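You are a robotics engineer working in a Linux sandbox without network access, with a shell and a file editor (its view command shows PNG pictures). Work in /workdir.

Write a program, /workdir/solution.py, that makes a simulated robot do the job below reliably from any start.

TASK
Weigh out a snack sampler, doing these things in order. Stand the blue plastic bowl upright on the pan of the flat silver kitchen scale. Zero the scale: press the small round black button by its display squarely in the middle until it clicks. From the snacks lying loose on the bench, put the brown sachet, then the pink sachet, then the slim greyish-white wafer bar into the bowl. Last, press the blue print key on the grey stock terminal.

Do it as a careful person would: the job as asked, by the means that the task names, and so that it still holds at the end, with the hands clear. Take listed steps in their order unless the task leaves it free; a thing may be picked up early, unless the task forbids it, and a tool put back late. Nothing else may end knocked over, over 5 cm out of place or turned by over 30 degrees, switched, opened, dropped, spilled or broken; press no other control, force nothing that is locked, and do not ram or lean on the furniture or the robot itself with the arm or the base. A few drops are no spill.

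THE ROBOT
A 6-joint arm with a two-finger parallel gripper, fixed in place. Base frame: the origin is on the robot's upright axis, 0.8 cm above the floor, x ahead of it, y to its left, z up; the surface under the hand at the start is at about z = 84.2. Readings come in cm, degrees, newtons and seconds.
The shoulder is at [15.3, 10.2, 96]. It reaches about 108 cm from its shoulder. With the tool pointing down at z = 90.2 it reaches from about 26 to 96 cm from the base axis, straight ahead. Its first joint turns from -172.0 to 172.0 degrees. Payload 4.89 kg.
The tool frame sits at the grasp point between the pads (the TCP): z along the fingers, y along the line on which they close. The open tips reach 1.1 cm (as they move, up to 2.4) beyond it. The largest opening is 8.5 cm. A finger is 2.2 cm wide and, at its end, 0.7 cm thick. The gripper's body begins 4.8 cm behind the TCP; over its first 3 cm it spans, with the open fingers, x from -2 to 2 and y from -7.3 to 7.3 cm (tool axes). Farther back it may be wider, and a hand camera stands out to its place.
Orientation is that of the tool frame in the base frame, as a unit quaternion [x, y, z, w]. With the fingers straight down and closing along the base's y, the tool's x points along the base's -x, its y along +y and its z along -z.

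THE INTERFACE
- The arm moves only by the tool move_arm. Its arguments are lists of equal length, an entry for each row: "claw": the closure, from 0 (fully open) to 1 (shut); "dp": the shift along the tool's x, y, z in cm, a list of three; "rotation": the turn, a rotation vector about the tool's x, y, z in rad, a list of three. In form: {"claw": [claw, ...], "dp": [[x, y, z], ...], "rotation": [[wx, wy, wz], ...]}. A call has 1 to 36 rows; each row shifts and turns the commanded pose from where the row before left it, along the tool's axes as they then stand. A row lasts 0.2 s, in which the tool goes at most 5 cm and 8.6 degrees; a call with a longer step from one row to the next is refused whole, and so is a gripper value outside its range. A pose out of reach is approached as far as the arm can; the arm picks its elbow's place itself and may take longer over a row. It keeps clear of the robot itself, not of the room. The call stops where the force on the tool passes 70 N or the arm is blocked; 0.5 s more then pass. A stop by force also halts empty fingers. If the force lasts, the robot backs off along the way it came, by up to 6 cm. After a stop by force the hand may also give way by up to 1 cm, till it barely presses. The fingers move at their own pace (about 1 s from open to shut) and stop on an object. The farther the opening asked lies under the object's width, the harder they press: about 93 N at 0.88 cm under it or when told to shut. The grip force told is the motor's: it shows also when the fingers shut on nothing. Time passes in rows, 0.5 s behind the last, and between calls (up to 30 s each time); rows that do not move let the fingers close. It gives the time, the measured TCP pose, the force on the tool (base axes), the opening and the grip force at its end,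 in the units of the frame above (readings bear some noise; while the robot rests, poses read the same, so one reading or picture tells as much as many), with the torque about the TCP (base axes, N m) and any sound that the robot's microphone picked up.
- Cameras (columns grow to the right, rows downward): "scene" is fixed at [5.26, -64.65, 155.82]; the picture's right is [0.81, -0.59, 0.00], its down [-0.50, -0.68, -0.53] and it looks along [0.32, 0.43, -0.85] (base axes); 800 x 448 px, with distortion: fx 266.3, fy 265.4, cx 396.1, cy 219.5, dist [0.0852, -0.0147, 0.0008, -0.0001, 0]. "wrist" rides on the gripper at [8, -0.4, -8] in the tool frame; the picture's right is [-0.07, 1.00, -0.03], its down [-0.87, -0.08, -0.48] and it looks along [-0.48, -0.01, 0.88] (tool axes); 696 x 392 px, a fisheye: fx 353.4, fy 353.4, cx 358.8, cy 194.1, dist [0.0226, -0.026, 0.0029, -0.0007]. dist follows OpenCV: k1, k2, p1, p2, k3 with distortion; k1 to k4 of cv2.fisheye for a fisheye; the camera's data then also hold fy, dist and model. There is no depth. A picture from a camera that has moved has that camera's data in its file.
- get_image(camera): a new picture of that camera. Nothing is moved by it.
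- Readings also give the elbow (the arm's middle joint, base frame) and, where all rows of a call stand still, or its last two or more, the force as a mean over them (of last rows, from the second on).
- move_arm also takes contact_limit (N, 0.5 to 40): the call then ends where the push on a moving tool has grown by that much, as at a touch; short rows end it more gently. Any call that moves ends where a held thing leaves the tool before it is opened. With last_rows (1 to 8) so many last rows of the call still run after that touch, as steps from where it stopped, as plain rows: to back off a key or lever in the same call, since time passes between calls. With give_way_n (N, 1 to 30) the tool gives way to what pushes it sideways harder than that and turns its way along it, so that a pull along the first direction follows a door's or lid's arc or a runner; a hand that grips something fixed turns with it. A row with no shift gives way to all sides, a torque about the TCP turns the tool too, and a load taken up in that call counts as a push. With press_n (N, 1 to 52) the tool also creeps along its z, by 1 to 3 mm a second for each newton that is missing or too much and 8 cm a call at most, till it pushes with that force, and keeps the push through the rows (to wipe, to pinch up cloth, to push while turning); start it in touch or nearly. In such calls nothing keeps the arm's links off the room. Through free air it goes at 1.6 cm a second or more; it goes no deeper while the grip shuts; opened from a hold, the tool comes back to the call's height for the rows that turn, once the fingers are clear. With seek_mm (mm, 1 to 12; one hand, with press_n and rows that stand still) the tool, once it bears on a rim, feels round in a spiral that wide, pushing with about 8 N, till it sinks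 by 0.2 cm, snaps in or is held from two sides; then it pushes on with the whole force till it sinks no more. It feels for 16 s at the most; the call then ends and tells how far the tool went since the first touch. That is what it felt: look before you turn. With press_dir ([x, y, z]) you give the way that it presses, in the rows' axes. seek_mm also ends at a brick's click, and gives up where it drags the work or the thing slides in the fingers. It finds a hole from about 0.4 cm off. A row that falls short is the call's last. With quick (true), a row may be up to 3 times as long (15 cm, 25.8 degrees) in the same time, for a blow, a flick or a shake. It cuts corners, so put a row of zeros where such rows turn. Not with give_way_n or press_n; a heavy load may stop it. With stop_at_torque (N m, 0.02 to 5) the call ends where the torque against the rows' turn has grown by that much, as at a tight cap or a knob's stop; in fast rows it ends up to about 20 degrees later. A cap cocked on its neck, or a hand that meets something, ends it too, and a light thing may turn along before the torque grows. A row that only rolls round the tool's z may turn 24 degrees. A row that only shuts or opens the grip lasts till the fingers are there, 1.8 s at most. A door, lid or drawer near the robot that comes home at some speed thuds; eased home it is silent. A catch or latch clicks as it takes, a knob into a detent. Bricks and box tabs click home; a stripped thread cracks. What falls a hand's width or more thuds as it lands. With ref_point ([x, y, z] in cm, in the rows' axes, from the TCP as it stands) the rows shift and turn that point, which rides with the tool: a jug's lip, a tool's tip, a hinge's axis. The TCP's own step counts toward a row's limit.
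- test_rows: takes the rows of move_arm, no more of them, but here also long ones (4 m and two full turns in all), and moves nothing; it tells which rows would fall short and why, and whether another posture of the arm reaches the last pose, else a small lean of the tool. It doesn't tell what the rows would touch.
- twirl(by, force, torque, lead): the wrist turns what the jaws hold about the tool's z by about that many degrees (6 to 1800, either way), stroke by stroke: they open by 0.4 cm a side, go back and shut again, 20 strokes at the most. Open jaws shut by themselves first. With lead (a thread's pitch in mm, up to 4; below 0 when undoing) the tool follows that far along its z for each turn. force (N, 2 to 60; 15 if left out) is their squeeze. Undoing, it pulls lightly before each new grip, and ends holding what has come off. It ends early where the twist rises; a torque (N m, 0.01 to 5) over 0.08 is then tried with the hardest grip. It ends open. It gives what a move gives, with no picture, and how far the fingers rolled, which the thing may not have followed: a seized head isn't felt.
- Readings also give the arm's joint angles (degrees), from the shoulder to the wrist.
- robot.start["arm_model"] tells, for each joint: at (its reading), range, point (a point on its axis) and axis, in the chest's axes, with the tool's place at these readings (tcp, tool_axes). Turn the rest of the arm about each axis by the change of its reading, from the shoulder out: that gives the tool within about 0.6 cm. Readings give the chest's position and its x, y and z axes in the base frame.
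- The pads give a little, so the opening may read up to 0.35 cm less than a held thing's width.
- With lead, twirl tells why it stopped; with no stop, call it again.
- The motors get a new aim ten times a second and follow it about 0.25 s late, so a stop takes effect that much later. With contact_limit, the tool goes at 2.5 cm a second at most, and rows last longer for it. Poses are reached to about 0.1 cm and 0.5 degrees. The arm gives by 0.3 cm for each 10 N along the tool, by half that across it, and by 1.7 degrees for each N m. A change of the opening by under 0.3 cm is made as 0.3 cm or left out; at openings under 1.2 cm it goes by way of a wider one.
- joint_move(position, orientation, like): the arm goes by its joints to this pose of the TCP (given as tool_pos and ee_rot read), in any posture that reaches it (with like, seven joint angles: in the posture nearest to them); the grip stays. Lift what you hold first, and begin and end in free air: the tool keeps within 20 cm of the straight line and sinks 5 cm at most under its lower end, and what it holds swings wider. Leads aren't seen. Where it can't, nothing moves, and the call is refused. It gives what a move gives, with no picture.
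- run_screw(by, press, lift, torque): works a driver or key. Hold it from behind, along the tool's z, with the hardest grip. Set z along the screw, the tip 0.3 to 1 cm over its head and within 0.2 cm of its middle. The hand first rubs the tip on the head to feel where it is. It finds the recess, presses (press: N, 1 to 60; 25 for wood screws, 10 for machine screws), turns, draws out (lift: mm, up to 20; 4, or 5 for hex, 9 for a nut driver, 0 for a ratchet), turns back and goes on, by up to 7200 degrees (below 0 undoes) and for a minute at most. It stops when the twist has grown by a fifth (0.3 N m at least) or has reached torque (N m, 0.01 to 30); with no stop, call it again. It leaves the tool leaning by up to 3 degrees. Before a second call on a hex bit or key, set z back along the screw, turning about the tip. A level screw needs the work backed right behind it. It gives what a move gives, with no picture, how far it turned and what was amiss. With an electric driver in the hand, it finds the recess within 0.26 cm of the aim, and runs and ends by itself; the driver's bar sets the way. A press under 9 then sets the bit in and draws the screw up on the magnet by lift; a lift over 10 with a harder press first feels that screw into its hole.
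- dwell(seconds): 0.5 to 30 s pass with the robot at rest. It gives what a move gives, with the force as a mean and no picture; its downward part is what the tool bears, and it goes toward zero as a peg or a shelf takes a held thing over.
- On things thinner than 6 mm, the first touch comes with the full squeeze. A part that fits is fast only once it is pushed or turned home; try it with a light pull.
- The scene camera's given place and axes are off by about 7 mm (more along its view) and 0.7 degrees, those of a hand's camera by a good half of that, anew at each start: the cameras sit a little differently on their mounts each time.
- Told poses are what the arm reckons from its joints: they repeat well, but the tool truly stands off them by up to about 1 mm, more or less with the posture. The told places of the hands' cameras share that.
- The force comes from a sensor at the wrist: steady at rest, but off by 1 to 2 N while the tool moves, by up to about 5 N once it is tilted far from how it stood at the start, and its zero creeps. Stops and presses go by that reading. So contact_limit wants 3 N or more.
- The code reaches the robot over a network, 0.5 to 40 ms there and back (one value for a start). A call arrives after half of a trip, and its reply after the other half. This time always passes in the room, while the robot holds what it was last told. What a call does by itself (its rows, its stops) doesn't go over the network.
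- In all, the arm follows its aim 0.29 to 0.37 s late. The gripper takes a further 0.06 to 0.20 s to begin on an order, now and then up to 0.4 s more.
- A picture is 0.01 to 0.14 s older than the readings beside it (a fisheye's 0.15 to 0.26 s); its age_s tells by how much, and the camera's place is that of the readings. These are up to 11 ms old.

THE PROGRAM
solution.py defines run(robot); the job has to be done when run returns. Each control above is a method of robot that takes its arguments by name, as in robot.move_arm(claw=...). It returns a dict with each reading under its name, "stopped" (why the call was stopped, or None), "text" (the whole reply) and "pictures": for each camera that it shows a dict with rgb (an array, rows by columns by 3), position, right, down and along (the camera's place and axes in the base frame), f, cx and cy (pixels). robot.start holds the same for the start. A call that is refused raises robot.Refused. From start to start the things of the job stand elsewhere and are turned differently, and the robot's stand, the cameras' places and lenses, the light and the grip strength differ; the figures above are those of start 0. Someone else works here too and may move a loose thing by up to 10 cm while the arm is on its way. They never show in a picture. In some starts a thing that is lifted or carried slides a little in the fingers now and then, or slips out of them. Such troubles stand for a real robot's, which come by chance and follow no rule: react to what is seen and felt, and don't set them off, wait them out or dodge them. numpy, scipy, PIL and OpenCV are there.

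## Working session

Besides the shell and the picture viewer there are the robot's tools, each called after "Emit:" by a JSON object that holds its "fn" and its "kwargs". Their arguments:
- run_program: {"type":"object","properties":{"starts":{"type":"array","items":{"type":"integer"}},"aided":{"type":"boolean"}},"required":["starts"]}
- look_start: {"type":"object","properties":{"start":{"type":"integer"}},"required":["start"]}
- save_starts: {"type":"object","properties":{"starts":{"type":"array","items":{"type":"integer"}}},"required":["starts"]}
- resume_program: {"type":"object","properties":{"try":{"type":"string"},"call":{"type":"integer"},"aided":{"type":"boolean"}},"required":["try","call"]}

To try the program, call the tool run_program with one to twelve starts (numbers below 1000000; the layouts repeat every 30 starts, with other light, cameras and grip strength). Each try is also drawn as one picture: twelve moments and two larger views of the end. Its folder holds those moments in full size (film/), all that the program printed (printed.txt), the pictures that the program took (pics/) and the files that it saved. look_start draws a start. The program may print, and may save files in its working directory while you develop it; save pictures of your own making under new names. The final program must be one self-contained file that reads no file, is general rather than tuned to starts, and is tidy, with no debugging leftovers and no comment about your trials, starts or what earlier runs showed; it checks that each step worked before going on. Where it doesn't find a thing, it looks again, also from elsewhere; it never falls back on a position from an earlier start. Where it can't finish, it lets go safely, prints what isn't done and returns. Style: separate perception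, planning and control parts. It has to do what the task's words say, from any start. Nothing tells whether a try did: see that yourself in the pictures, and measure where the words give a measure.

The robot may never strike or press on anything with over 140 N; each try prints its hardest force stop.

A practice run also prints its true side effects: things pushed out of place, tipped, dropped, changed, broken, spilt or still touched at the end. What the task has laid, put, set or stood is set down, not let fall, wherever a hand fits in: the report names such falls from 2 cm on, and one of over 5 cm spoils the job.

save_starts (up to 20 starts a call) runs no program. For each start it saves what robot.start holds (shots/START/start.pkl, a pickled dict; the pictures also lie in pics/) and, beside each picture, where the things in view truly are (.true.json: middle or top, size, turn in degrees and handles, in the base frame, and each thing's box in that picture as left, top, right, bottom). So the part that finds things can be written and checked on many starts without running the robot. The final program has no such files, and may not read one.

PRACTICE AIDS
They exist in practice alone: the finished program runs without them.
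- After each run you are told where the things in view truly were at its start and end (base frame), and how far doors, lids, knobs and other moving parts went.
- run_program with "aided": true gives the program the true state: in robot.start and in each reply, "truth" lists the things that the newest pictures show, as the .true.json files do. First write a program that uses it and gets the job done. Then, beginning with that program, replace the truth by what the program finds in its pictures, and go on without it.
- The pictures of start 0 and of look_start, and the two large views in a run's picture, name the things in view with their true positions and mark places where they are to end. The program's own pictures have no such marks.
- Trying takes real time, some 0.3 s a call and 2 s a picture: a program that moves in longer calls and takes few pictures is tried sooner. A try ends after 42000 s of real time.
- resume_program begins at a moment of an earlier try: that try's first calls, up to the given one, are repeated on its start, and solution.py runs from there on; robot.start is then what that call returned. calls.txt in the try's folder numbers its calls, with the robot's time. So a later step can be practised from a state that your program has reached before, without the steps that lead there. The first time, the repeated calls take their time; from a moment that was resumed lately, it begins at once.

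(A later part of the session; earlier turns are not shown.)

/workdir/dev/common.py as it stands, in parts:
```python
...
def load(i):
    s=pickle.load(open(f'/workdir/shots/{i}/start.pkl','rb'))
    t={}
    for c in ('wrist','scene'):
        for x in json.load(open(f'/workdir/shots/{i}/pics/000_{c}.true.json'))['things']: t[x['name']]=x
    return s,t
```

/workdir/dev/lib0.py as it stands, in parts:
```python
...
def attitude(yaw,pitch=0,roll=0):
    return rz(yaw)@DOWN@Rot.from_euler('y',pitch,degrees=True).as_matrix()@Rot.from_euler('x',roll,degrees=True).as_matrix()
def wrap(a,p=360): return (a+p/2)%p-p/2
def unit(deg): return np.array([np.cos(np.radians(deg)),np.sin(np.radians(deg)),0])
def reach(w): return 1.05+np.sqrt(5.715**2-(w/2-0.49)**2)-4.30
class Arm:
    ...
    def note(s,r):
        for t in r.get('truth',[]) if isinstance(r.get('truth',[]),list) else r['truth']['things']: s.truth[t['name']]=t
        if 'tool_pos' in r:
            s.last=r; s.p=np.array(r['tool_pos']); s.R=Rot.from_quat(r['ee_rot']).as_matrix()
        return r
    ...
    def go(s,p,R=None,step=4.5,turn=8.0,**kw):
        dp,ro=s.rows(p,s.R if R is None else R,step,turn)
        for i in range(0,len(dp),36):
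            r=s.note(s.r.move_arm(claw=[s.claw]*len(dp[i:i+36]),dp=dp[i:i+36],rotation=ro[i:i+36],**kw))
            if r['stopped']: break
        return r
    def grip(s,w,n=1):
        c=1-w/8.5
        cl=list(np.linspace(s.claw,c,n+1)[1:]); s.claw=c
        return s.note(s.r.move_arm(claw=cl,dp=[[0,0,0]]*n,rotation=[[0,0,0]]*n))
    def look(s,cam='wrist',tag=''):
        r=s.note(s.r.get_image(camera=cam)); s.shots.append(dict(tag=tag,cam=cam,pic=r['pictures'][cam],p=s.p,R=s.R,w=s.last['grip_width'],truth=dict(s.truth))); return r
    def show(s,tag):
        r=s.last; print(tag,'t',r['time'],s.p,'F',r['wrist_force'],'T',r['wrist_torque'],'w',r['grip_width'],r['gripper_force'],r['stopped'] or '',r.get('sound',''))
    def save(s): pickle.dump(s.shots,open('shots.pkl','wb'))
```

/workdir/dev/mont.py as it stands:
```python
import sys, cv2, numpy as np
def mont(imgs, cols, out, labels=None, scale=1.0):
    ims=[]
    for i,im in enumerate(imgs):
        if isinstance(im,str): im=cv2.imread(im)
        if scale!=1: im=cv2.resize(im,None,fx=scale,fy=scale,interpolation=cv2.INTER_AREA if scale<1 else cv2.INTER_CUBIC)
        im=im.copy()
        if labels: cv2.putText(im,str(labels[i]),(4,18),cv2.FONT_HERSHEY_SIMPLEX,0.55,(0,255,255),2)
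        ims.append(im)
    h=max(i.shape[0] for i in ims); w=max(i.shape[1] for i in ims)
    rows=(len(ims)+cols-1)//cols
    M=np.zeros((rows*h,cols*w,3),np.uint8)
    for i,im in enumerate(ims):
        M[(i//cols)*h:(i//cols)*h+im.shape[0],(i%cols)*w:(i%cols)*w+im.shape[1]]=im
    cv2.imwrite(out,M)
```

View /workdir/view/a.png

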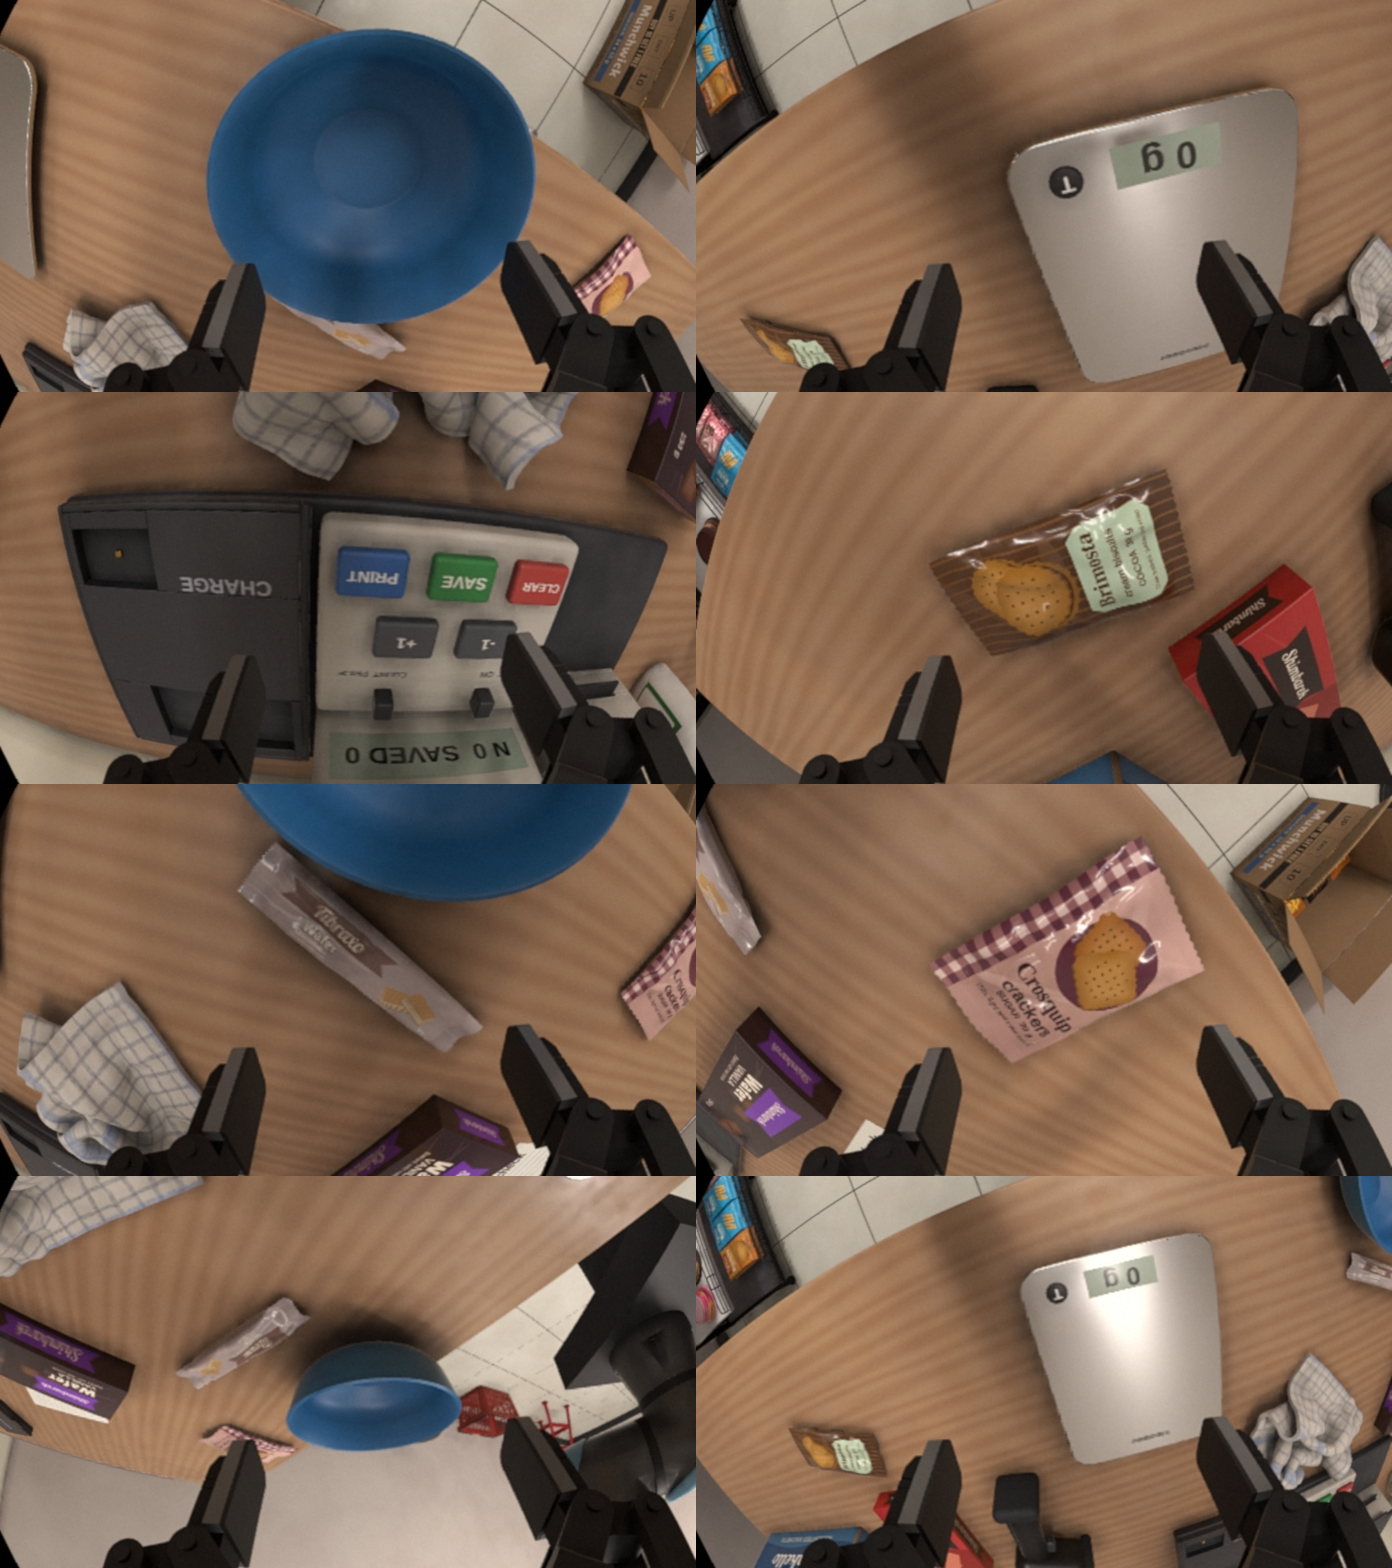

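```bash
cd /workdir; cat > dev/e2.py <<'E'
def tr(a,*names):
    a.look()
    for n in names:
        t=a.truth[n]; print('   ',n,t['centre'],t.get('yaw'),t.get('tilt'),t.get('foot_top_z'),t.get('size'))
def near_yaw(y,ref,p=180): return ref+wrap(y-ref,p)
def run(robot):
    a=Arm(robot); T=a.truth
    z0=T['plastic bowl']['foot_top_z'][0]
    c=np.array(T['plastic bowl']['centre']); c[2]=z0
    pan=np.array(T['kitchen scale pan']['top']); btn=np.array(T['kitchen scale tare button']['handles'][0])
    yaw=-40; out=unit(yaw+90); R=attitude(yaw,0,20)
    print('z',R[:,2],out)
    off=out*7.2+[0,0,5.9]
    a.grip(4.0)
    a.go(c+off+[0,0,12],R); a.go(c+off-5*R[:,2],R); a.go(c+off,R,contact_limit=5); a.show('at rim')
    for w in (2,1.2,0.8,0.5,0.2):
        a.grip(w); a.show(f'grip {w}')
    tr(a,'plastic bowl')
    a.go(c+off+[0,0,8],step=2); a.show('lift'); tr(a,'plastic bowl')
    a.go(pan+off+[0,0,6],step=3); a.go(pan+off+[0,0,1.5],step=2); tr(a,'plastic bowl')
    r=a.go(pan+off-[0,0,1],step=0.2,contact_limit=3); a.show('down'); print(r['text'])
    a.grip(4); tr(a,'plastic bowl')
    a.go(a.p-5*R[:,2]); a.go(a.p+[0,0,5]); 
    d=pan-btn; yaw=np.degrees(np.arctan2(d[1],d[0]))
    a.grip(0.0); a.go(btn+[0,0,14],attitude(yaw)); a.go(btn+[0,0,3.4]); a.show('over'); a.look()
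    r=a.go(btn+[0,0,1.4],step=0.15,contact_limit=10); a.show('press'); print(r['text'])
    a.go(btn+[0,0,14]); a.show('up'); a.grip(8.5); a.look()
    for n in ('cocoa biscuit sachet','sugar cracker sachet','coconut wafer bar'):
        t=T[n]; c=np.array(t['centre']); c[2]=z0; az=np.degrees(np.arctan2(c[1],c[0])); w=t['size'][0]
        yaw=near_yaw(t['yaw']+90,az); R=attitude(yaw)
        a.grip(min(8.5,w+2)); a.go(c+[0,0,16],R); tr(a,n)
        a.go(c+[0,0,5]); a.go(c+[0,0,reach(w-0.5)+0.2],contact_limit=5); a.show('at '+n)
        for k in range(8):
            a.grip(w+0.2-0.31*k); a.show(f'grip {w+0.2-0.31*k:.2f}')
            if a.last['gripper_force']>5: break
        a.go(c+[0,0,18],step=3); a.show('lift'); tr(a,n)
        a.go(pan+[0,0,16],attitude(-45)); a.go(pan+[0,0,11]); 
        a.go(pan+[0,0,2],step=0.3,contact_limit=3); a.show('down'); tr(a,n,'plastic bowl')
        a.grip(min(8.5,w+1)); a.show('open'); a.go(pan+[0,0,17],step=2); tr(a,n,'plastic bowl')
    k=np.array(T['print key']['centre'])
    a.grip(0.0); a.go(k+[0,0,14],attitude(-42)); a.go(k+[0,0,4]); a.look()
    r=a.go(k+[0,0,1.4],step=0.15,contact_limit=10); a.show('press'); print(r['text'])
    a.go(k+[0,0,14]); a.show('up'); a.grip(8.5); a.look()
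    a.save()
E
cat dev/lib0.py dev/e2.py > solution.py
```

```text
(no output)
```

Emit:
{"fn": "run_program", "kwargs": {"starts": [4], "aided": true}}

```text
start 4: the program ran to its end; ended at 157 s after 102 calls; force stops 0; side effects: coconut wafer bar was let fall 5 cm into its place; picture: runs/005_start4/film.png
truly, at the start (base frame, cm): plastic bowl middle [54.4, -5.9, 87.5], turned -73.0 degrees; kitchen scale pan top [38.7, -37.5, 86.3], turned -137.0 degrees; kitchen scale tare button middle [27.5, -33.7, 86.4], slid to -0.0 (shut 0.0, open 0.2); cocoa biscuit sachet middle [7.9, -59.6, 85.3], turned -113.0 degrees; sugar cracker sachet middle [85.3, 11.1, 85.3], turned 166.0 degrees; coconut wafer bar middle [67.9, 6.9, 85.4], turned -42.0 degrees; print key middle [75.3, -45.5, 88.8], slid to -0.0 (shut 0.0, open 0.3); kitchen scale middle [37.4, -36.2, 85.4], turned -137.0 degrees; checked cloth middle [64.9, -35.5, 86.5], its own corners [[70.7, -44.4, 84.8], [59.1, -43.8, 84.8], [56.5, -25.9, 84.8], [76.3, -37.2, 88.9]], 36% lying open
truly, at the end (base frame, cm): plastic bowl middle [38.1, -38.4, 89.3], turned -63.0 degrees; sugar cracker sachet middle [37.7, -38.3, 89.4]; coconut wafer bar middle [67.7, 7.7, 85.2]; print key middle [75.3, -45.5, 88.8], slid to -0.0 (shut 0.0, open 0.3); plus key middle [79.7, -46.7, 88.8], slid to -0.0 (shut 0.0, open 0.3); save key middle [78.7, -42.1, 88.8], slid to -0.0 (shut 0.0, open 0.3); minus key middle [83.3, -43.2, 88.8], slid to -0.0 (shut 0.0, open 0.3); terminal mode slider middle [82.8, -50.9, 89.2], slid to 0.0 (shut 0.0, open 1.6); clear key middle [82.1, -38.8, 88.8], slid to -0.0 (shut 0.0, open 0.3); stock terminal middle [82.1, -49.9, 90.2], turned -136.0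 degrees; terminal power switch middle [87.7, -46.0, 89.2], slid to 1.6 (shut 0.0, open 1.6); checked cloth middle [64.9, -35.5, 86.5], its own corners [[70.7, -44.4, 84.8], [59.1, -43.8, 84.8], [56.5, -25.9, 84.8], [76.3, -37.2, 88.9]], 36% lying open; printer lid middle [97.6, -42.5, 94.1], turned to -0.0 degrees (shut 0.0, open 105.0); stock terminal plug middle [93.5, -63.7, 101.5], turned -136.0 degrees; stock terminal cord middle [88.6, -64.2, 88.1]; lid middle [101.3, -25.5, 105.5], turned -91.0 degrees
truly, parts that move: kitchen scale tare button slides from 0 (shut) to 2 (open) mm: -0 at the start, -0 to 1.2 on the way, -0 at the end; print key slides from 0 (shut) to 3 (open) mm: -0 at the start, -0 to 2.7 on the way, -0 at the end; clear key slides from 0 (shut) to 3 (open) mm: -0 at the start, -0 to -0 on the way, -0 at the end; scanner trigger slides from 0 (shut) to 4 (open) mm: -0 at the start, -0 to -0 on the way, -0 at the end; save key slides from 0 (shut) to 3 (open) mm: -0 at the start, -0 to -0 on the way, -0 at the end; plus key slides from 0 (shut) to 3 (open) mm: -0 at the start, -0 to -0 on the way, -0 at the end; minus key slides from 0 (shut) to 3 (open) mm: -0 at the start, -0 to -0 on the way, -0 at the end; top bench drawer slides from 0 (shut) to 495 (open) mm: 0 at the start, 0 to 0 on the way, 0 at the end
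84 0.1  
grip 3.00 t 117.5 [67.89  6.97 87.1 ] F [1.4, 0.0, 0.1] T [-0.01, 0.21, 0.01] w 3.05 0.1  
grip 2.69 t 118.9 [67.89  6.97 87.1 ] F [1.2, 0.1, 0.0] T [-0.02, 0.17, 0.01] w 2.72 0.2  
grip 2.38 t 124.5 [67.89  6.97 87.1 ] F [1.5, 0.0, 0.1] T [-0.01, 0.21, 0.01] w 2.24 0.5  
grip 2.07 t 125.5 [67.89  6.97 87.1 ] F [1.4, -0.1, 0.0] T [0.01, 0.21, 0.01] w 1.96 0.6  
grip 1.76 t 126.7 [67.89  6.97 87.11] F [1.5, 0.1, 0.0] T [-0.02, 0.24, 0.01] w 1.68 0.9  
grip 1.45 t 127.9 [67.89  6.97 87.11] F [1.5, 0.2, 0.1] T [-0.02, 0.23, 0.01] w 1.4 0.6  
grip 1.14 t 128.9 [67.89  6.97 87.12] F [1.5, -0.1, 0.2] T [-0.01, 0.21, 0.01] w 1.01 0.8  
grip 0.83 t 129.9 [67.89  6.96 87.12] F [1.6, -0.1, 0.0] T [-0.01, 0.24, 0.01] w 0.31 8.4  
lift t 131.6 [ 67.84   6.89 102.61] F [0.6, -0.1, 0.4] T [0.02, 0.1, -0.04] w 0.81 0.1 stopped in row 6: the held thing left the tool; the commanded pose is now the measured one 
    coconut wafer bar [67.7, 7.7, 85.2] None None None None
down t 140.8 [ 38.77 -37.54  91.23] F [1.1, 0.5, 1.3] T [-0.1, 0.16, 0.0] w 0.81 0.0 stopped in row 23: the force on the tool changed by as much as was asked; the commanded pose now lies on the row's line, as far along as the tool got 
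    coconut wafer bar [67.7, 7.7, 85.2] None None None None
    plastic bowl [38.9, -37.8, 89.3] -70.0 0 [86.3, 92.4] [15.0, 14.6, 6.1]
open t 142.2 [ 38.77 -37.53  91.23] F [0.9, 0.5, 1.0] T [-0.1, 0.14, 0.0] w 3.81 0.1  
    coconut wafer bar [67.7, 7.7, 85.2] None None None None
    plastic bowl [38.1, -38.4, 89.3] -63.0 0 [86.3, 92.4] [15.0, 14.6, 6.1]
press t 153.7 [ 75.34 -45.48  91.35] F [0.6, -0.5, 3.1] T [-0.01, 0.04, -0.02] w 0.0 49.7 stopped in row 17: the force on the tool changed by as much as was asked; the commanded pose now lies on the row's line, as far along as the tool got 
time: 153.7
tool_pos: [75.34, -45.48, 91.35]
ee_rot: [0.359, 0.933, -0.002, 0.0]
wrist_force: [0.6, -0.5, 3.1]
wrist_torque: [-0.01, 0.04, -0.02]
grip_width: 0.0
gripper_force: 49.7
joint angles: [-42.5, 51.5, 0.0, 48.7, 100.3, 90.2, -0.4]
elbow: [30.98, -21.9, 122.49]
joints allow a turn about the tool's z of: [170.0, -170.0]
chest position: [0.0, -0.01, 96.0]
chest axes: [[1.0, 0.0, 0.0001], [0.0, 1.0, 0.0], [-0.0001, 0.0, 1.0]]
heard: click
stopped in row 17: the force on the tool changed by as much as was asked; the commanded pose now lies on the row's line, as far along as the tool got
up t 154.9 [ 75.34 -45.47 102.75] F [1.0, 0.8, -0.2] T [-0.13, 0.15, -0.02] w 0.0 48.1
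```

```bash
cd /workdir; grep -v -E "^(time|tool_pos|ee_rot|wrist_|grip_w|gripper_|joint|elbow|chest)" runs/005_start4/printed.txt | sed 's/; the commanded.*//' | cut -c1-170 | head -75; python3 - <<'E'
import sys; sys.path.insert(0,'dev')
from mont import *
import pickle
S=pickle.load(open('runs/005_start4/shots.pkl','rb'))
print(len(S))
print([S[-1]['truth'][n] for n in ('cocoa biscuit sachet','sugar cracker sachet','coconut wafer bar')])
mont([s['pic']['rgb'][...,::-1] for s in S],4,'view/a.png',list(range(len(S))),0.6)
E
```

```text
z [-0.22 -0.26 -0.94] [0.64 0.77 0.  ]
at rim t 7.2 [59.05 -0.39 90.51] F [0.3, 0.7, 0.9] T [-0.07, 0.0, 0.05] w 3.95 0.2  
grip 2 t 8.4 [59.05 -0.39 90.51] F [0.5, 0.7, 1.1] T [-0.08, 0.03, 0.04] w 1.96 0.1  
grip 1.2 t 9.4 [59.05 -0.39 90.51] F [0.3, 0.7, 1.1] T [-0.07, -0.01, 0.05] w 1.15 0.0  
grip 0.8 t 10.8 [59.05 -0.39 90.51] F [0.5, 0.8, 1.0] T [-0.09, 0.02, 0.05] w 0.76 0.1  
grip 0.5 t 12.2 [59.05 -0.39 90.49] F [0.4, 0.8, 0.9] T [-0.07, -0.01, 0.05] w 0.56 5.7  
grip 0.2 t 13.4 [59.05 -0.39 90.48] F [0.8, 0.6, 0.8] T [-0.03, 0.04, 0.04] w 0.56 57.3  
    plastic bowl [54.6, -6.1, 87.7] -70.0 2 [84.4, 91.1] [15.0, 14.6, 6.1]
lift t 14.8 [59.   -0.38 98.41] F [0.5, 0.6, -0.6] T [-0.07, 0.05, 0.04] w 0.56 57.7  
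    plastic bowl [54.6, -6.1, 95.7] -70.0 2 [92.3, 99.1] [15.0, 14.6, 6.1]
    plastic bowl [38.9, -37.7, 91.0] -70.0 2 [87.6, 94.4] [15.0, 14.6, 6.1]
down t 21.7 [ 43.41 -31.87  92.15] F [1.1, 0.1, 1.6] T [0.02, 0.11, 0.01] w 0.56 57.2 stopped in row 10: the force on the tool changed by as much as was asked
stopped in row 10: the force on the tool changed by as much as was asked
    plastic bowl [38.9, -37.7, 89.3] -71.0 0 [86.3, 92.4] [15.0, 14.6, 6.1]
over t 29.1 [ 27.52 -33.64  89.88] F [1.1, 0.2, 0.2] T [-0.03, 0.16, 0.01] w 0.0 48.4  
press t 32.2 [ 27.54 -33.67  88.79] F [0.7, 0.9, 3.7] T [-0.04, 0.13, -0.02] w 0.0 49.6 stopped in row 13: the force on the tool changed by as much as was asked
heard: click
stopped in row 13: the force on the tool changed by as much as was asked
up t 33.4 [ 27.46 -33.69 100.39] F [0.6, 0.2, 0.3] T [-0.01, 0.09, -0.03] w 0.0 48.1  
    cocoa biscuit sachet [7.9, -59.6, 85.3] -113.0 0 [84.5, 86.2] [6.8, 12.3, 1.7]
at cocoa biscuit sachet t 41.4 [  7.82 -59.58  86.58] F [1.0, 0.2, 0.9] T [-0.04, 0.16, 0.01] w 8.51 0.0  
grip 7.00 t 42.6 [  7.81 -59.58  86.58] F [1.1, 0.1, 0.9] T [-0.02, 0.17, 0.01] w 7.03 0.1  
grip 6.69 t 44.0 [  7.81 -59.58  86.58] F [1.1, 0.0, 1.0] T [0.0, 0.16, 0.01] w 6.72 0.1  
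grip 6.38 t 45.4 [  7.81 -59.58  86.59] F [1.1, 0.1, 1.1] T [-0.03, 0.17, 0.01] w 6.44 0.7  
grip 6.07 t 51.0 [  7.82 -59.58  86.59] F [1.2, 0.2, 1.3] T [-0.04, 0.17, 0.0] w 5.96 0.5  
grip 5.76 t 52.0 [  7.82 -59.57  86.6 ] F [1.2, 0.2, 1.0] T [-0.03, 0.18, 0.01] w 5.63 0.5  
grip 5.45 t 53.2 [  7.82 -59.57  86.62] F [1.5, 0.3, 1.8] T [-0.06, 0.2, 0.01] w 5.35 0.8  
grip 5.14 t 54.2 [  7.92 -59.59  86.67] F [1.7, 1.0, 4.3] T [-0.06, 0.08, 0.03] w 5.07 0.8  
grip 4.83 t 55.2 [  7.86 -59.63  86.76] F [1.8, 1.4, 5.1] T [-0.18, 0.21, 0.01] w 4.73 0.9  
lift t 57.1 [  7.88 -59.57 102.27] F [0.7, 0.8, -0.1] T [-0.11, 0.13, -0.01] w 4.68 0.5  
    cocoa biscuit sachet [7.9, -59.7, 100.7] None None None None
down t 67.0 [ 38.69 -37.64  89.31] F [0.7, 0.2, 1.5] T [-0.06, 0.11, 0.0] w 4.68 0.6 stopped in row 29: the force on the tool changed by as much as was asked
    cocoa biscuit sachet [38.8, -37.8, 88.5] None None None None
    plastic bowl [38.9, -37.8, 89.3] -70.0 0 [86.3, 92.4] [15.0, 14.6, 6.1]
open t 68.4 [ 38.7  -37.64  89.31] F [0.7, 0.3, 0.9] T [-0.06, 0.12, 0.0] w 7.81 0.1  
    cocoa biscuit sachet [38.8, -37.8, 88.4] None None None None
    plastic bowl [38.9, -37.8, 89.3] -70.0 0 [86.3, 92.4] [15.0, 14.6, 6.1]
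    sugar cracker sachet [85.3, 11.1, 85.3] 166.0 0 [84.5, 86.2] [7.6, 12.3, 1.7]
at sugar cracker sachet t 78.3 [85.27 11.09 86.27] F [0.8, 0.2, 0.9] T [-0.03, 0.13, 0.0] w 8.48 0.0  
grip 7.80 t 79.6 [85.27 11.09 86.28] F [0.7, 0.0, 0.9] T [0.0, 0.12, 0.0] w 7.81 0.0  
grip 7.49 t 81.0 [85.27 11.09 86.28] F [0.7, 0.3, 1.0] T [-0.04, 0.12, 0.01] w 7.48 0.0  
grip 7.18 t 82.4 [85.27 11.09 86.28] F [0.7, 0.3, 1.3] T [-0.04, 0.1, 0.0] w 7.2 0.2  
grip 6.87 t 88.0 [85.27 11.09 86.29] F [0.8, 0.2, 1.1] T [-0.03, 0.13, 0.0] w 6.72 0.0  
grip 6.56 t 89.6 [85.3  11.14 86.24] F [1.0, 0.3, 0.7] T [-0.05, 0.16, 0.0] w 6.64 0.2  
grip 6.25 t 90.6 [85.27 11.15 86.35] F [-0.2, 0.3, 3.5] T [-0.06, 0.13, 0.0] w 6.16 0.7  
grip 5.94 t 91.6 [85.29 11.15 86.42] F [0.7, 0.1, 4.5] T [-0.04, 0.19, -0.01] w 5.88 0.5  
grip 5.63 t 92.6 [85.28 11.15 86.47] F [0.2, 0.1, 5.9] T [-0.03, 0.19, -0.02] w 5.6 1.8  
lift t 94.4 [ 85.35  10.99 102.25] F [1.1, 0.3, 0.0] T [-0.06, 0.18, -0.01] w 5.57 1.2  
    sugar cracker sachet [85.3, 11.0, 101.1] None None None None
down t 105.5 [ 38.74 -37.54  89.32] F [1.0, 0.5, 1.7] T [-0.08, 0.19, -0.01] w 5.57 1.0 stopped in row 29: the force on the tool changed by as much as was asked
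    sugar cracker sachet [38.9, -37.5, 89.5] None None None None
    plastic bowl [38.9, -37.8, 89.3] -70.0 0 [86.3, 92.4] [15.0, 14.6, 6.1]
open t 106.9 [ 38.74 -37.54  89.33] F [1.1, 0.1, 1.0] T [-0.02, 0.18, -0.01] w 8.51 0.0  
    sugar cracker sachet [38.8, -37.6, 89.6] None None None None
    plastic bowl [38.9, -37.8, 89.3] -70.0 0 [86.3, 92.4] [15.0, 14.6, 6.1]
    coconut wafer bar [67.9, 6.9, 85.4] -42.0 0 [84.5, 86.3] [2.8, 14.8, 1.8]
at coconut wafer bar t 116.3 [67.89  6.96 87.1 ] F [1.4, 0.0, 0.1] T [-0.01, 0.2, 0.01] w 4.84 0.1  
grip 3.00 t 117.5 [67.89  6.97 87.1 ] F [1.4, 0.0, 0.1] T [-0.01, 0.21, 0.01] w 3.05 0.1  
grip 2.69 t 118.9 [67.89  6.97 87.1 ] F [1.2, 0.1, 0.0] T [-0.02, 0.17, 0.01] w 2.72 0.2  
grip 2.38 t 124.5 [67.89  6.97 87.1 ] F [1.5, 0.0, 0.1] T [-0.01, 0.21, 0.01] w 2.24 0.5  
grip 2.07 t 125.5 [67.89  6.97 87.1 ] F [1.4, -0.1, 0.0] T [0.01, 0.21, 0.01] w 1.96 0.6  
grip 1.76 t 126.7 [67.89  6.97 87.11] F [1.5, 0.1, 0.0] T [-0.02, 0.24, 0.01] w 1.68 0.9  
grip 1.45 t 127.9 [67.89  6.97 87.11] F [1.5, 0.2, 0.1] T [-0.02, 0.23, 0.01] w 1.4 0.6  
grip 1.14 t 128.9 [67.89  6.97 87.12] F [1.5, -0.1, 0.2] T [-0.01, 0.21, 0.01] w 1.01 0.8  
grip 0.83 t 129.9 [67.89  6.96 87.12] F [1.6, -0.1, 0.0] T [-0.01, 0.24, 0.01] w 0.31 8.4  
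lift t 131.6 [ 67.84   6.89 102.61] F [0.6, -0.1, 0.4] T [0.02, 0.1, -0.04] w 0.81 0.1 stopped in row 6: the held thing left the tool
    coconut wafer bar [67.7, 7.7, 85.2] None None None None
down t 140.8 [ 38.77 -37.54  91.23] F [1.1, 0.5, 1.3] T [-0.1, 0.16, 0.0] w 0.81 0.0 stopped in row 23: the force on the tool changed by as much as was asked
    coconut wafer bar [67.7, 7.7, 85.2] None None None None
    plastic bowl [38.9, -37.8, 89.3] -70.0 0 [86.3, 92.4] [15.0, 14.6, 6.1]
open t 142.2 [ 38.77 -37.53  91.23] F [0.9, 0.5, 1.0] T [-0.1, 0.14, 0.0] w 3.81 0.1  
    coconut wafer bar [67.7, 7.7, 85.2] None None None None
    plastic bowl [38.1, -38.4, 89.3] -63.0 0 [86.3, 92.4] [15.0, 14.6, 6.1]
press t 153.7 [ 75.34 -45.48  91.35] F [0.6, -0.5, 3.1] T [-0.01, 0.04, -0.02] w 0.0 49.7 stopped in row 17: the force on the tool changed by as much as was asked
heard: click
20
[{'name': 'cocoa biscuit sachet', 'centre': [37.8, -38.5, 88.3], 'corners': [[31.9, -38.2, 90.2], [39.9, -44.1, 90.2], [44.0, -39.2, 89.6], [35.6, -32.9, 90.0]], 'top_z': 90.4}, {'name': 'sugar cracker sachet', 'centre': [37.7, -38.3, 89.4], 'corners': [[31.5, -37.8, 91.5], [39.5, -44.4, 90.3], [44.2, -38.6, 90.3], [36.3, -32.2, 91.1]], 'top_z': 91.5}, {'name': 'coconut wafer bar', 'centre': [67.7, 7.7, 85.2], 'corners': [[61.3, 3.8, 84.6], [63.4, 1.5, 84.9], [73.9, 12.0, 85.0], [71.6, 14.1, 85.3]], 'top_z': 86.5}]
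```

View /workdir/view/a.png

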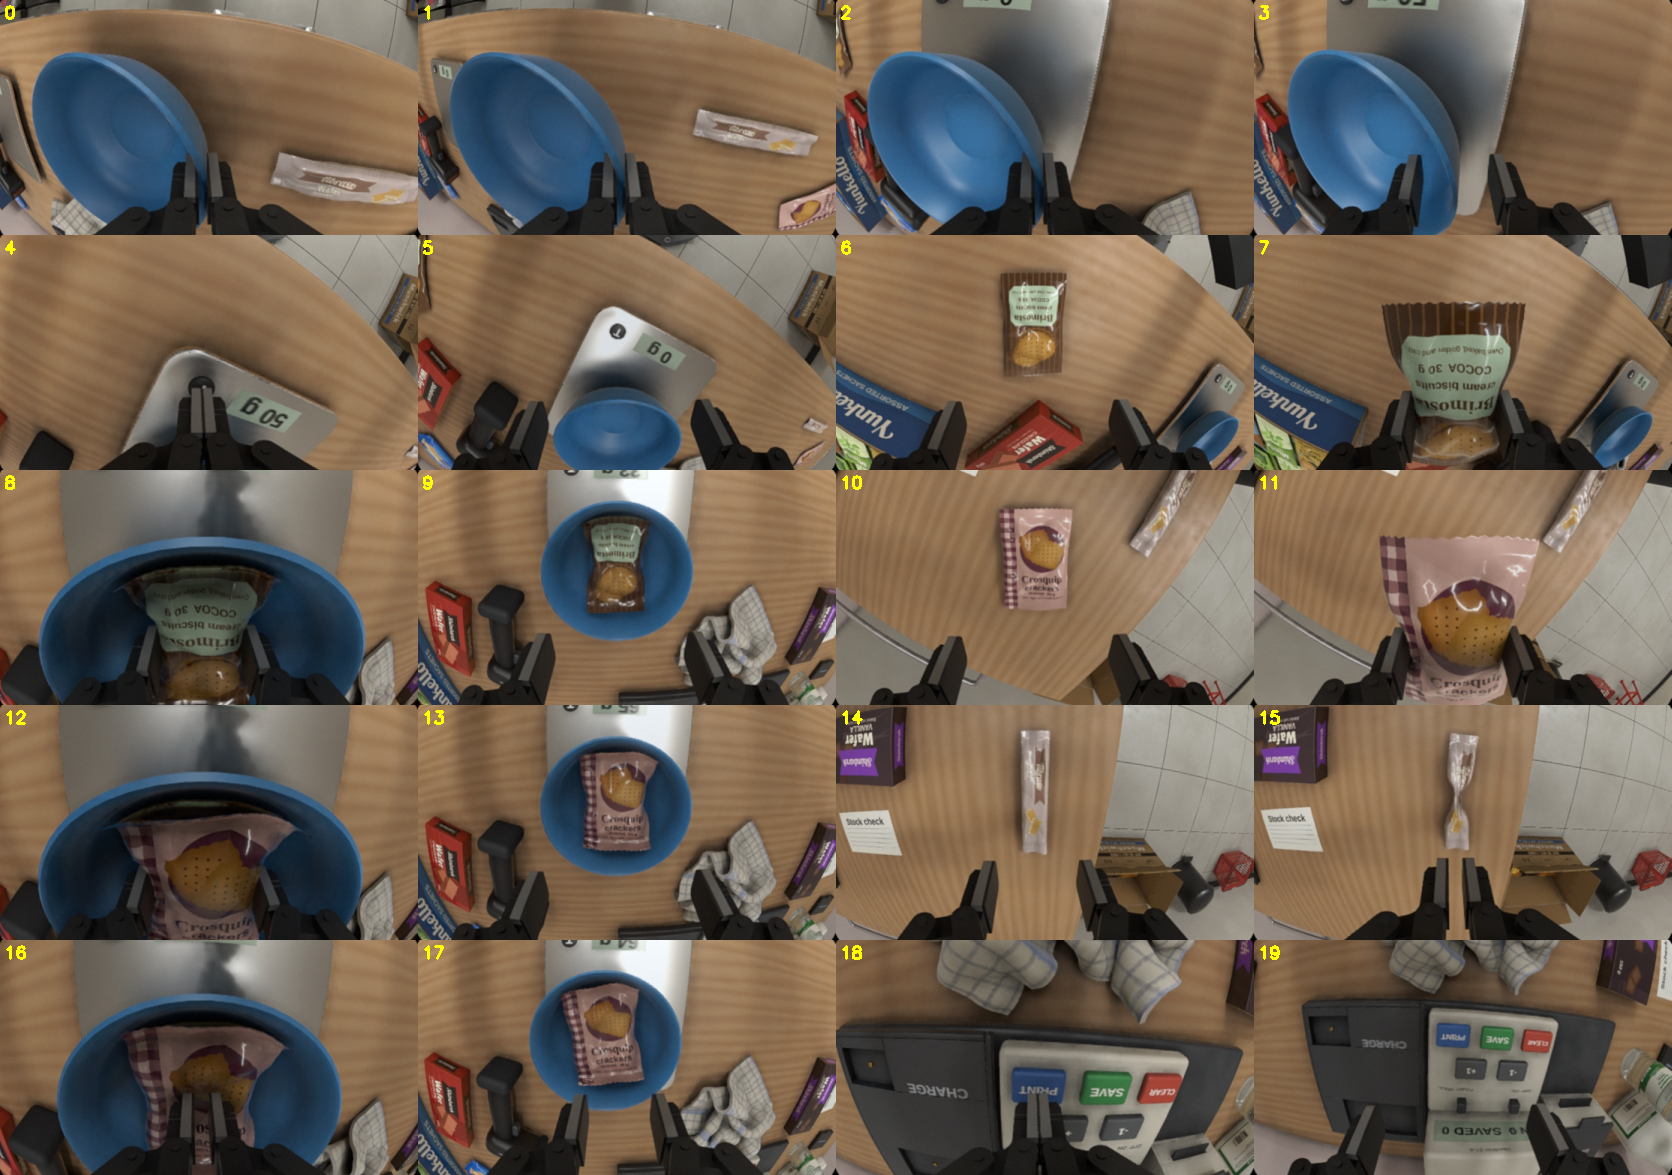

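```bash
cd /workdir; cat > dev/e3.py <<'E'
def rel(a,n,tag):
    t=a.truth[n]; print('   ',tag,'rel',a.R.T@(np.array(t['centre'])-a.p),'w',a.last['grip_width'],a.last['gripper_force'],'mF',a.last.get('mean force'),'t',a.last['time'],(a.last['stopped'] or '')[:50])
def near_yaw(y,ref,p=180): return ref+wrap(y-ref,p)
def run(robot):
    a=Arm(robot); T=a.truth
    z0=T['plastic bowl']['foot_top_z'][0]
    for n,ws in (('coconut wafer bar',(2.3,2.0,1.7,1.4)),('cocoa biscuit sachet',(6.0,5.6,5.2)),('sugar cracker sachet',(6.6,6.2,5.8))):
        t=T[n]; c=np.array(t['centre']); c[2]=z0; az=np.degrees(np.arctan2(c[1],c[0])); w0=t['size'][0]
        yaw=near_yaw(t['yaw']+90,az); R=attitude(yaw)
        a.grip(min(8.5,w0+2)); a.go(c+[0,0,16],R); a.go(c+[0,0,8]); a.look()
        for w in ws:
            t0=time.time()
            c=np.array(T[n]['centre']); c[2]=z0
            a.go(c+[0,0,4]); a.go(c+[0,0,reach(w)+0.15],step=1); a.note(robot.dwell(seconds=2)); rel(a,n,f'{n} {w} at')
            a.grip(w); rel(a,n,'shut')
            a.go(a.p+[0,0,3],step=1); rel(a,n,'lift'); a.note(robot.dwell(seconds=2)); rel(a,n,'dwell')
            p=a.p.copy(); a.go(p-unit(az)*9); a.go(p); a.note(robot.dwell(seconds=5)); rel(a,n,'moved')
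            a.go(c+[0,0,reach(w)+0.25],step=1); a.grip(min(8.5,w0+2)); a.go(c+[0,0,8]); a.look(); print(time.time()-t0)
        a.go(c+[0,0,16])
    a.save()
E
cat dev/lib0.py dev/e3.py > solution.py
```

```text
(no output)
```

Emit:
{"fn": "run_program", "kwargs": {"starts": [4], "aided": true}}

```text
start 4: the program ran to its end; ended at 242 s after 145 calls; force stops 0; side effects: none; picture: runs/006_start4/film.png
truly, at the start (base frame, cm): plastic bowl middle [54.4, -5.9, 87.5], turned -73.0 degrees; kitchen scale pan top [38.7, -37.5, 86.3], turned -137.0 degrees; kitchen scale tare button middle [27.5, -33.7, 86.4], slid to -0.0 (shut 0.0, open 0.2); cocoa biscuit sachet middle [7.9, -59.6, 85.3], turned -113.0 degrees; sugar cracker sachet middle [85.3, 11.1, 85.3], turned 166.0 degrees; coconut wafer bar middle [67.9, 6.9, 85.4], turned -42.0 degrees; print key middle [75.3, -45.5, 88.8], slid to -0.0 (shut 0.0, open 0.3); kitchen scale middle [37.4, -36.2, 85.4], turned -137.0 degrees; checked cloth middle [64.9, -35.5, 86.5], its own corners [[70.7, -44.4, 84.8], [59.1, -43.8, 84.8], [56.5, -25.9, 84.8], [76.3, -37.2, 88.9]], 36% lying open
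truly, at the end (base frame, cm): plastic bowl middle [54.4, -5.9, 87.5], turned -73.0 degrees; kitchen scale pan top [38.7, -37.5, 86.3], turned -137.0 degrees; sugar cracker sachet middle [85.4, 11.1, 85.1]; coconut wafer bar middle [67.8, 6.9, 85.2]; print key middle [75.3, -45.5, 88.8], slid to -0.0 (shut 0.0, open 0.3); stock card middle [91.5, -7.3, 84.5], turned 138.0 degrees; vanilla wafer box middle [81.0, -16.3, 86.1], turned -139.0 degrees; ink pad lid middle [111.3, -15.1, 86.1], turned to -0.0 degrees (shut 0.0, open 170.0); ink pad middle [111.4, -15.2, 85.2], turned -147.0 degrees; lid middle [101.3, -25.5, 105.5], turned -91.0 degrees; water bottle middle [101.3, -25.5, 95.1], turned -91.0 degrees
truly, parts that move: kitchen scale tare button slides from 0 (shut) to 2 (open) mm: -0 at the start, -0 to -0 on the way, -0 at the end; print key slides from 0 (shut) to 3 (open) mm: -0 at the start, -0 to -0 on the way, -0 at the end; left bench cupboard door turns from 0 (shut) to 108 (open) degrees: 0 at the start, 0 to 0 on the way, 0 at the end; top bench drawer slides from 0 (shut) to 495 (open) mm: 0 at the start, 0 to 0 on the way, 0 at the end; second bench drawer slides from 0 (shut) to 495 (open) mm: 0 at the start, 0 to 0 on the way, 0 at the end; ink pad lid turns from 0 (shut) to 170 (open) degrees: -0 at the start, -0 to -0 on the way, -0 at the end
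   moved rel [ 0.03 -0.05  2.53] w 1.4 0.7 mF [-0.14, 1.14, 0.58] t 86.2 
44.809348583221436
    cocoa biscuit sachet 6.0 at rel [ 0.04 -0.02  1.21] w 8.48 0.0 mF [0.94, 0.11, 0.63] t 102.5 
    shut rel [ 0.04 -0.02  1.42] w 5.99 0.4 mF [0.93, 0.09, 0.77] t 103.8 
    lift rel [0.07 0.05 2.09] w 5.99 0.5 mF None t 105.0 
    dwell rel [0.08 0.06 2.18] w 5.99 0.2 mF [0.41, -0.28, -0.08] t 107.5 
    moved rel [-0.01  0.05  2.18] w 5.99 0.6 mF [0.79, 0.9, 0.73] t 115.2 
32.37012696266174
    cocoa biscuit sachet 5.6 at rel [-0.03 -0.04  1.57] w 8.51 0.2 mF [0.37, 0.04, 0.36] t 122.9 
    shut rel [-0.03 -0.04  1.57] w 5.6 0.7 mF [0.35, 0.05, 0.47] t 124.3 
    lift rel [0.02 0.08 2.35] w 5.6 0.2 mF None t 125.5 
    dwell rel [0.02 0.08 2.33] w 5.6 0.8 mF [0.74, -0.17, -0.21] t 128.1 
    moved rel [0.07 0.02 2.34] w 5.6 0.4 mF [0.69, 0.27, -0.13] t 135.8 
40.41957974433899
    cocoa biscuit sachet 5.2 at rel [ 0.03 -0.09  1.66] w 8.51 0.1 mF [0.91, 0.29, 0.75] t 143.5 
    shut rel [ 0.03 -0.09  1.66] w 5.24 1.1 mF [0.94, 0.26, 0.84] t 144.9 
    lift rel [0.07 0.   2.33] w 5.24 1.0 mF None t 146.1 
    dwell rel [0.07 0.   2.31] w 5.24 0.3 mF [0.62, 0.01, 0.18] t 148.6 
    moved rel [0.   0.01 2.29] w 5.24 0.2 mF [0.65, 0.33, 0.88] t 156.2 
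41.47233819961548
    sugar cracker sachet 6.6 at rel [-0.01  0.    1.08] w 8.51 0.1 mF [0.29, -0.01, 1.22] t 174.1 
    shut rel [-0.01  0.02  1.29] w 6.64 0.2 mF [0.59, -0.17, 1.46] t 176.1 
    lift rel [-0.04 -0.01  4.26] w 6.64 0.1 mF None t 177.3 
    dwell rel [-0.04 -0.01  4.29] w 6.64 0.1 mF [0.39, -0.39, 0.33] t 179.8 
    moved rel [-0.04 -0.08  4.2 ] w 6.64 0.0 mF [0.78, 0.09, 0.36] t 187.7 
32.63210082054138
    sugar cracker sachet 6.2 at rel [-0.05 -0.01  1.33] w 8.51 0.0 mF [1.08, -0.34, 1.03] t 195.8 
    shut rel [-0.05 -0.01  1.35] w 6.24 1.0 mF [1.07, -0.38, 1.48] t 201.4 
    lift rel [-0.02 -0.    2.35] w 6.24 0.6 mF None t 202.6 
    dwell rel [-0.01  0.01  2.34] w 6.24 0.2 mF [0.31, -0.16, 0.05] t 205.1 
    moved rel [-0.08 -0.04  2.36] w 6.24 0.2 mF [0.32, 0.48, 0.61] t 213.0 
55.51642847061157
    sugar cracker sachet 5.8 at rel [-0.01 -0.04  1.5 ] w 8.51 0.0 mF [1.05, 0.12, 0.81] t 220.8 
    shut rel [-0.01 -0.04  1.5 ] w 5.85 0.6 mF [1.05, 0.12, 0.95] t 226.4 
    lift rel [-0.   -0.03  2.18] w 5.85 0.1 mF None t 227.6 
    dwell rel [-0.   -0.02  2.25] w 5.85 0.8 mF [0.73, 0.63, 0.13] t 230.1 
    moved rel [ 0.   -0.    2.31] w 5.85 0.8 mF [-0.17, 0.16, 0.06] t 237.8 
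44.35704851150513
```

```bash
cd /workdir; D=$(ls -d runs/* | tail -1); cut -c1-150 $D/printed.txt; python3 - $D <<'E'
import sys; sys.path.insert(0,'dev')
from mont import *
import pickle
S=pickle.load(open(sys.argv[1]+'/shots.pkl','rb'))
mont([s['pic']['rgb'][40:340,200:480,::-1] for s in S],5,'view/a.png',list(range(len(S))),0.9)
E
```

```text
    coconut wafer bar 2.3 at rel [-0.02 -0.01  1.68] w 4.84 0.1 mF [0.95, 0.45, 0.3] t 10.9 
    shut rel [0.04 0.07 1.87] w 2.27 0.0 mF [0.97, 0.45, 0.3] t 13.1 
    lift rel [0.04 0.09 4.92] w 2.27 0.0 mF None t 14.3 
    dwell rel [0.03 0.07 4.89] w 2.27 0.0 mF [0.56, 0.64, 0.28] t 16.8 
    moved rel [0.01 0.07 4.9 ] w 2.27 0.0 mF [-0.21, 0.04, 0.68] t 24.3 
34.9206657409668
    coconut wafer bar 2.0 at rel [-0.02 -0.02  1.97] w 4.87 0.0 mF [0.02, 0.54, 0.96] t 32.2 
    shut rel [-0.02 -0.02  1.97] w 1.96 0.2 mF [0.06, 0.52, 1.0] t 33.6 
    lift rel [-0.03 -0.04  2.67] w 1.96 0.4 mF None t 34.8 
    dwell rel [-0.03 -0.05  2.64] w 1.96 1.0 mF [0.48, 0.0, -0.01] t 37.3 
    moved rel [ 0.06 -0.01  2.67] w 1.96 0.5 mF [0.46, -0.37, 0.01] t 45.0 
47.917855739593506
    coconut wafer bar 1.7 at rel [0.01 0.07 1.97] w 4.76 0.0 mF [0.7, 0.96, 0.92] t 52.8 
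    shut rel [0.01 0.07 1.98] w 1.68 0.7 mF [0.68, 0.98, 0.98] t 54.2 
    lift rel [-0.01 -0.07  2.55] w 1.68 0.2 mF None t 55.4 
    dwell rel [-0.01 -0.07  2.53] w 1.68 0.3 mF [0.92, 0.41, 0.31] t 57.9 
    moved rel [-0.05 -0.05  2.52] w 1.68 0.0 mF [0.8, -0.06, -0.16] t 65.4 
46.856051206588745
    coconut wafer bar 1.4 at rel [ 0.06 -0.04  1.93] w 4.79 0.1 mF [0.89, -0.41, 0.53] t 73.4 
    shut rel [-0.   -0.12  1.93] w 1.4 1.2 mF [0.85, -0.41, 0.6] t 74.8 
    lift rel [-0.02 -0.1   2.48] w 1.4 0.9 mF None t 76.0 
    dwell rel [-0.02 -0.11  2.46] w 1.4 0.3 mF [0.67, 0.11, -0.05] t 78.5 
    moved rel [ 0.03 -0.05  2.53] w 1.4 0.7 mF [-0.14, 1.14, 0.58] t 86.2 
44.809348583221436
    cocoa biscuit sachet 6.0 at rel [ 0.04 -0.02  1.21] w 8.48 0.0 mF [0.94, 0.11, 0.63] t 102.5 
    shut rel [ 0.04 -0.02  1.42] w 5.99 0.4 mF [0.93, 0.09, 0.77] t 103.8 
    lift rel [0.07 0.05 2.09] w 5.99 0.5 mF None t 105.0 
    dwell rel [0.08 0.06 2.18] w 5.99 0.2 mF [0.41, -0.28, -0.08] t 107.5 
    moved rel [-0.01  0.05  2.18] w 5.99 0.6 mF [0.79, 0.9, 0.73] t 115.2 
32.37012696266174
    cocoa biscuit sachet 5.6 at rel [-0.03 -0.04  1.57] w 8.51 0.2 mF [0.37, 0.04, 0.36] t 122.9 
    shut rel [-0.03 -0.04  1.57] w 5.6 0.7 mF [0.35, 0.05, 0.47] t 124.3 
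    lift rel [0.02 0.08 2.35] w 5.6 0.2 mF None t 125.5 
    dwell rel [0.02 0.08 2.33] w 5.6 0.8 mF [0.74, -0.17, -0.21] t 128.1 
    moved rel [0.07 0.02 2.34] w 5.6 0.4 mF [0.69, 0.27, -0.13] t 135.8 
40.41957974433899
    cocoa biscuit sachet 5.2 at rel [ 0.03 -0.09  1.66] w 8.51 0.1 mF [0.91, 0.29, 0.75] t 143.5 
    shut rel [ 0.03 -0.09  1.66] w 5.24 1.1 mF [0.94, 0.26, 0.84] t 144.9 
    lift rel [0.07 0.   2.33] w 5.24 1.0 mF None t 146.1 
    dwell rel [0.07 0.   2.31] w 5.24 0.3 mF [0.62, 0.01, 0.18] t 148.6 
    moved rel [0.   0.01 2.29] w 5.24 0.2 mF [0.65, 0.33, 0.88] t 156.2 
41.47233819961548
    sugar cracker sachet 6.6 at rel [-0.01  0.    1.08] w 8.51 0.1 mF [0.29, -0.01, 1.22] t 174.1 
    shut rel [-0.01  0.02  1.29] w 6.64 0.2 mF [0.59, -0.17, 1.46] t 176.1 
    lift rel [-0.04 -0.01  4.26] w 6.64 0.1 mF None t 177.3 
    dwell rel [-0.04 -0.01  4.29] w 6.64 0.1 mF [0.39, -0.39, 0.33] t 179.8 
    moved rel [-0.04 -0.08  4.2 ] w 6.64 0.0 mF [0.78, 0.09, 0.36] t 187.7 
32.63210082054138
    sugar cracker sachet 6.2 at rel [-0.05 -0.01  1.33] w 8.51 0.0 mF [1.08, -0.34, 1.03] t 195.8 
    shut rel [-0.05 -0.01  1.35] w 6.24 1.0 mF [1.07, -0.38, 1.48] t 201.4 
    lift rel [-0.02 -0.    2.35] w 6.24 0.6 mF None t 202.6 
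    dwell rel [-0.01  0.01  2.34] w 6.24 0.2 mF [0.31, -0.16, 0.05] t 205.1 
    moved rel [-0.08 -0.04  2.36] w 6.24 0.2 mF [0.32, 0.48, 0.61] t 213.0 
55.51642847061157
    sugar cracker sachet 5.8 at rel [-0.01 -0.04  1.5 ] w 8.51 0.0 mF [1.05, 0.12, 0.81] t 220.8 
    shut rel [-0.01 -0.04  1.5 ] w 5.85 0.6 mF [1.05, 0.12, 0.95] t 226.4 
    lift rel [-0.   -0.03  2.18] w 5.85 0.1 mF None t 227.6 
    dwell rel [-0.   -0.02  2.25] w 5.85 0.8 mF [0.73, 0.63, 0.13] t 230.1 
    moved rel [ 0.   -0.    2.31] w 5.85 0.8 mF [-0.17, 0.16, 0.06] t 237.8 
44.35704851150513
```

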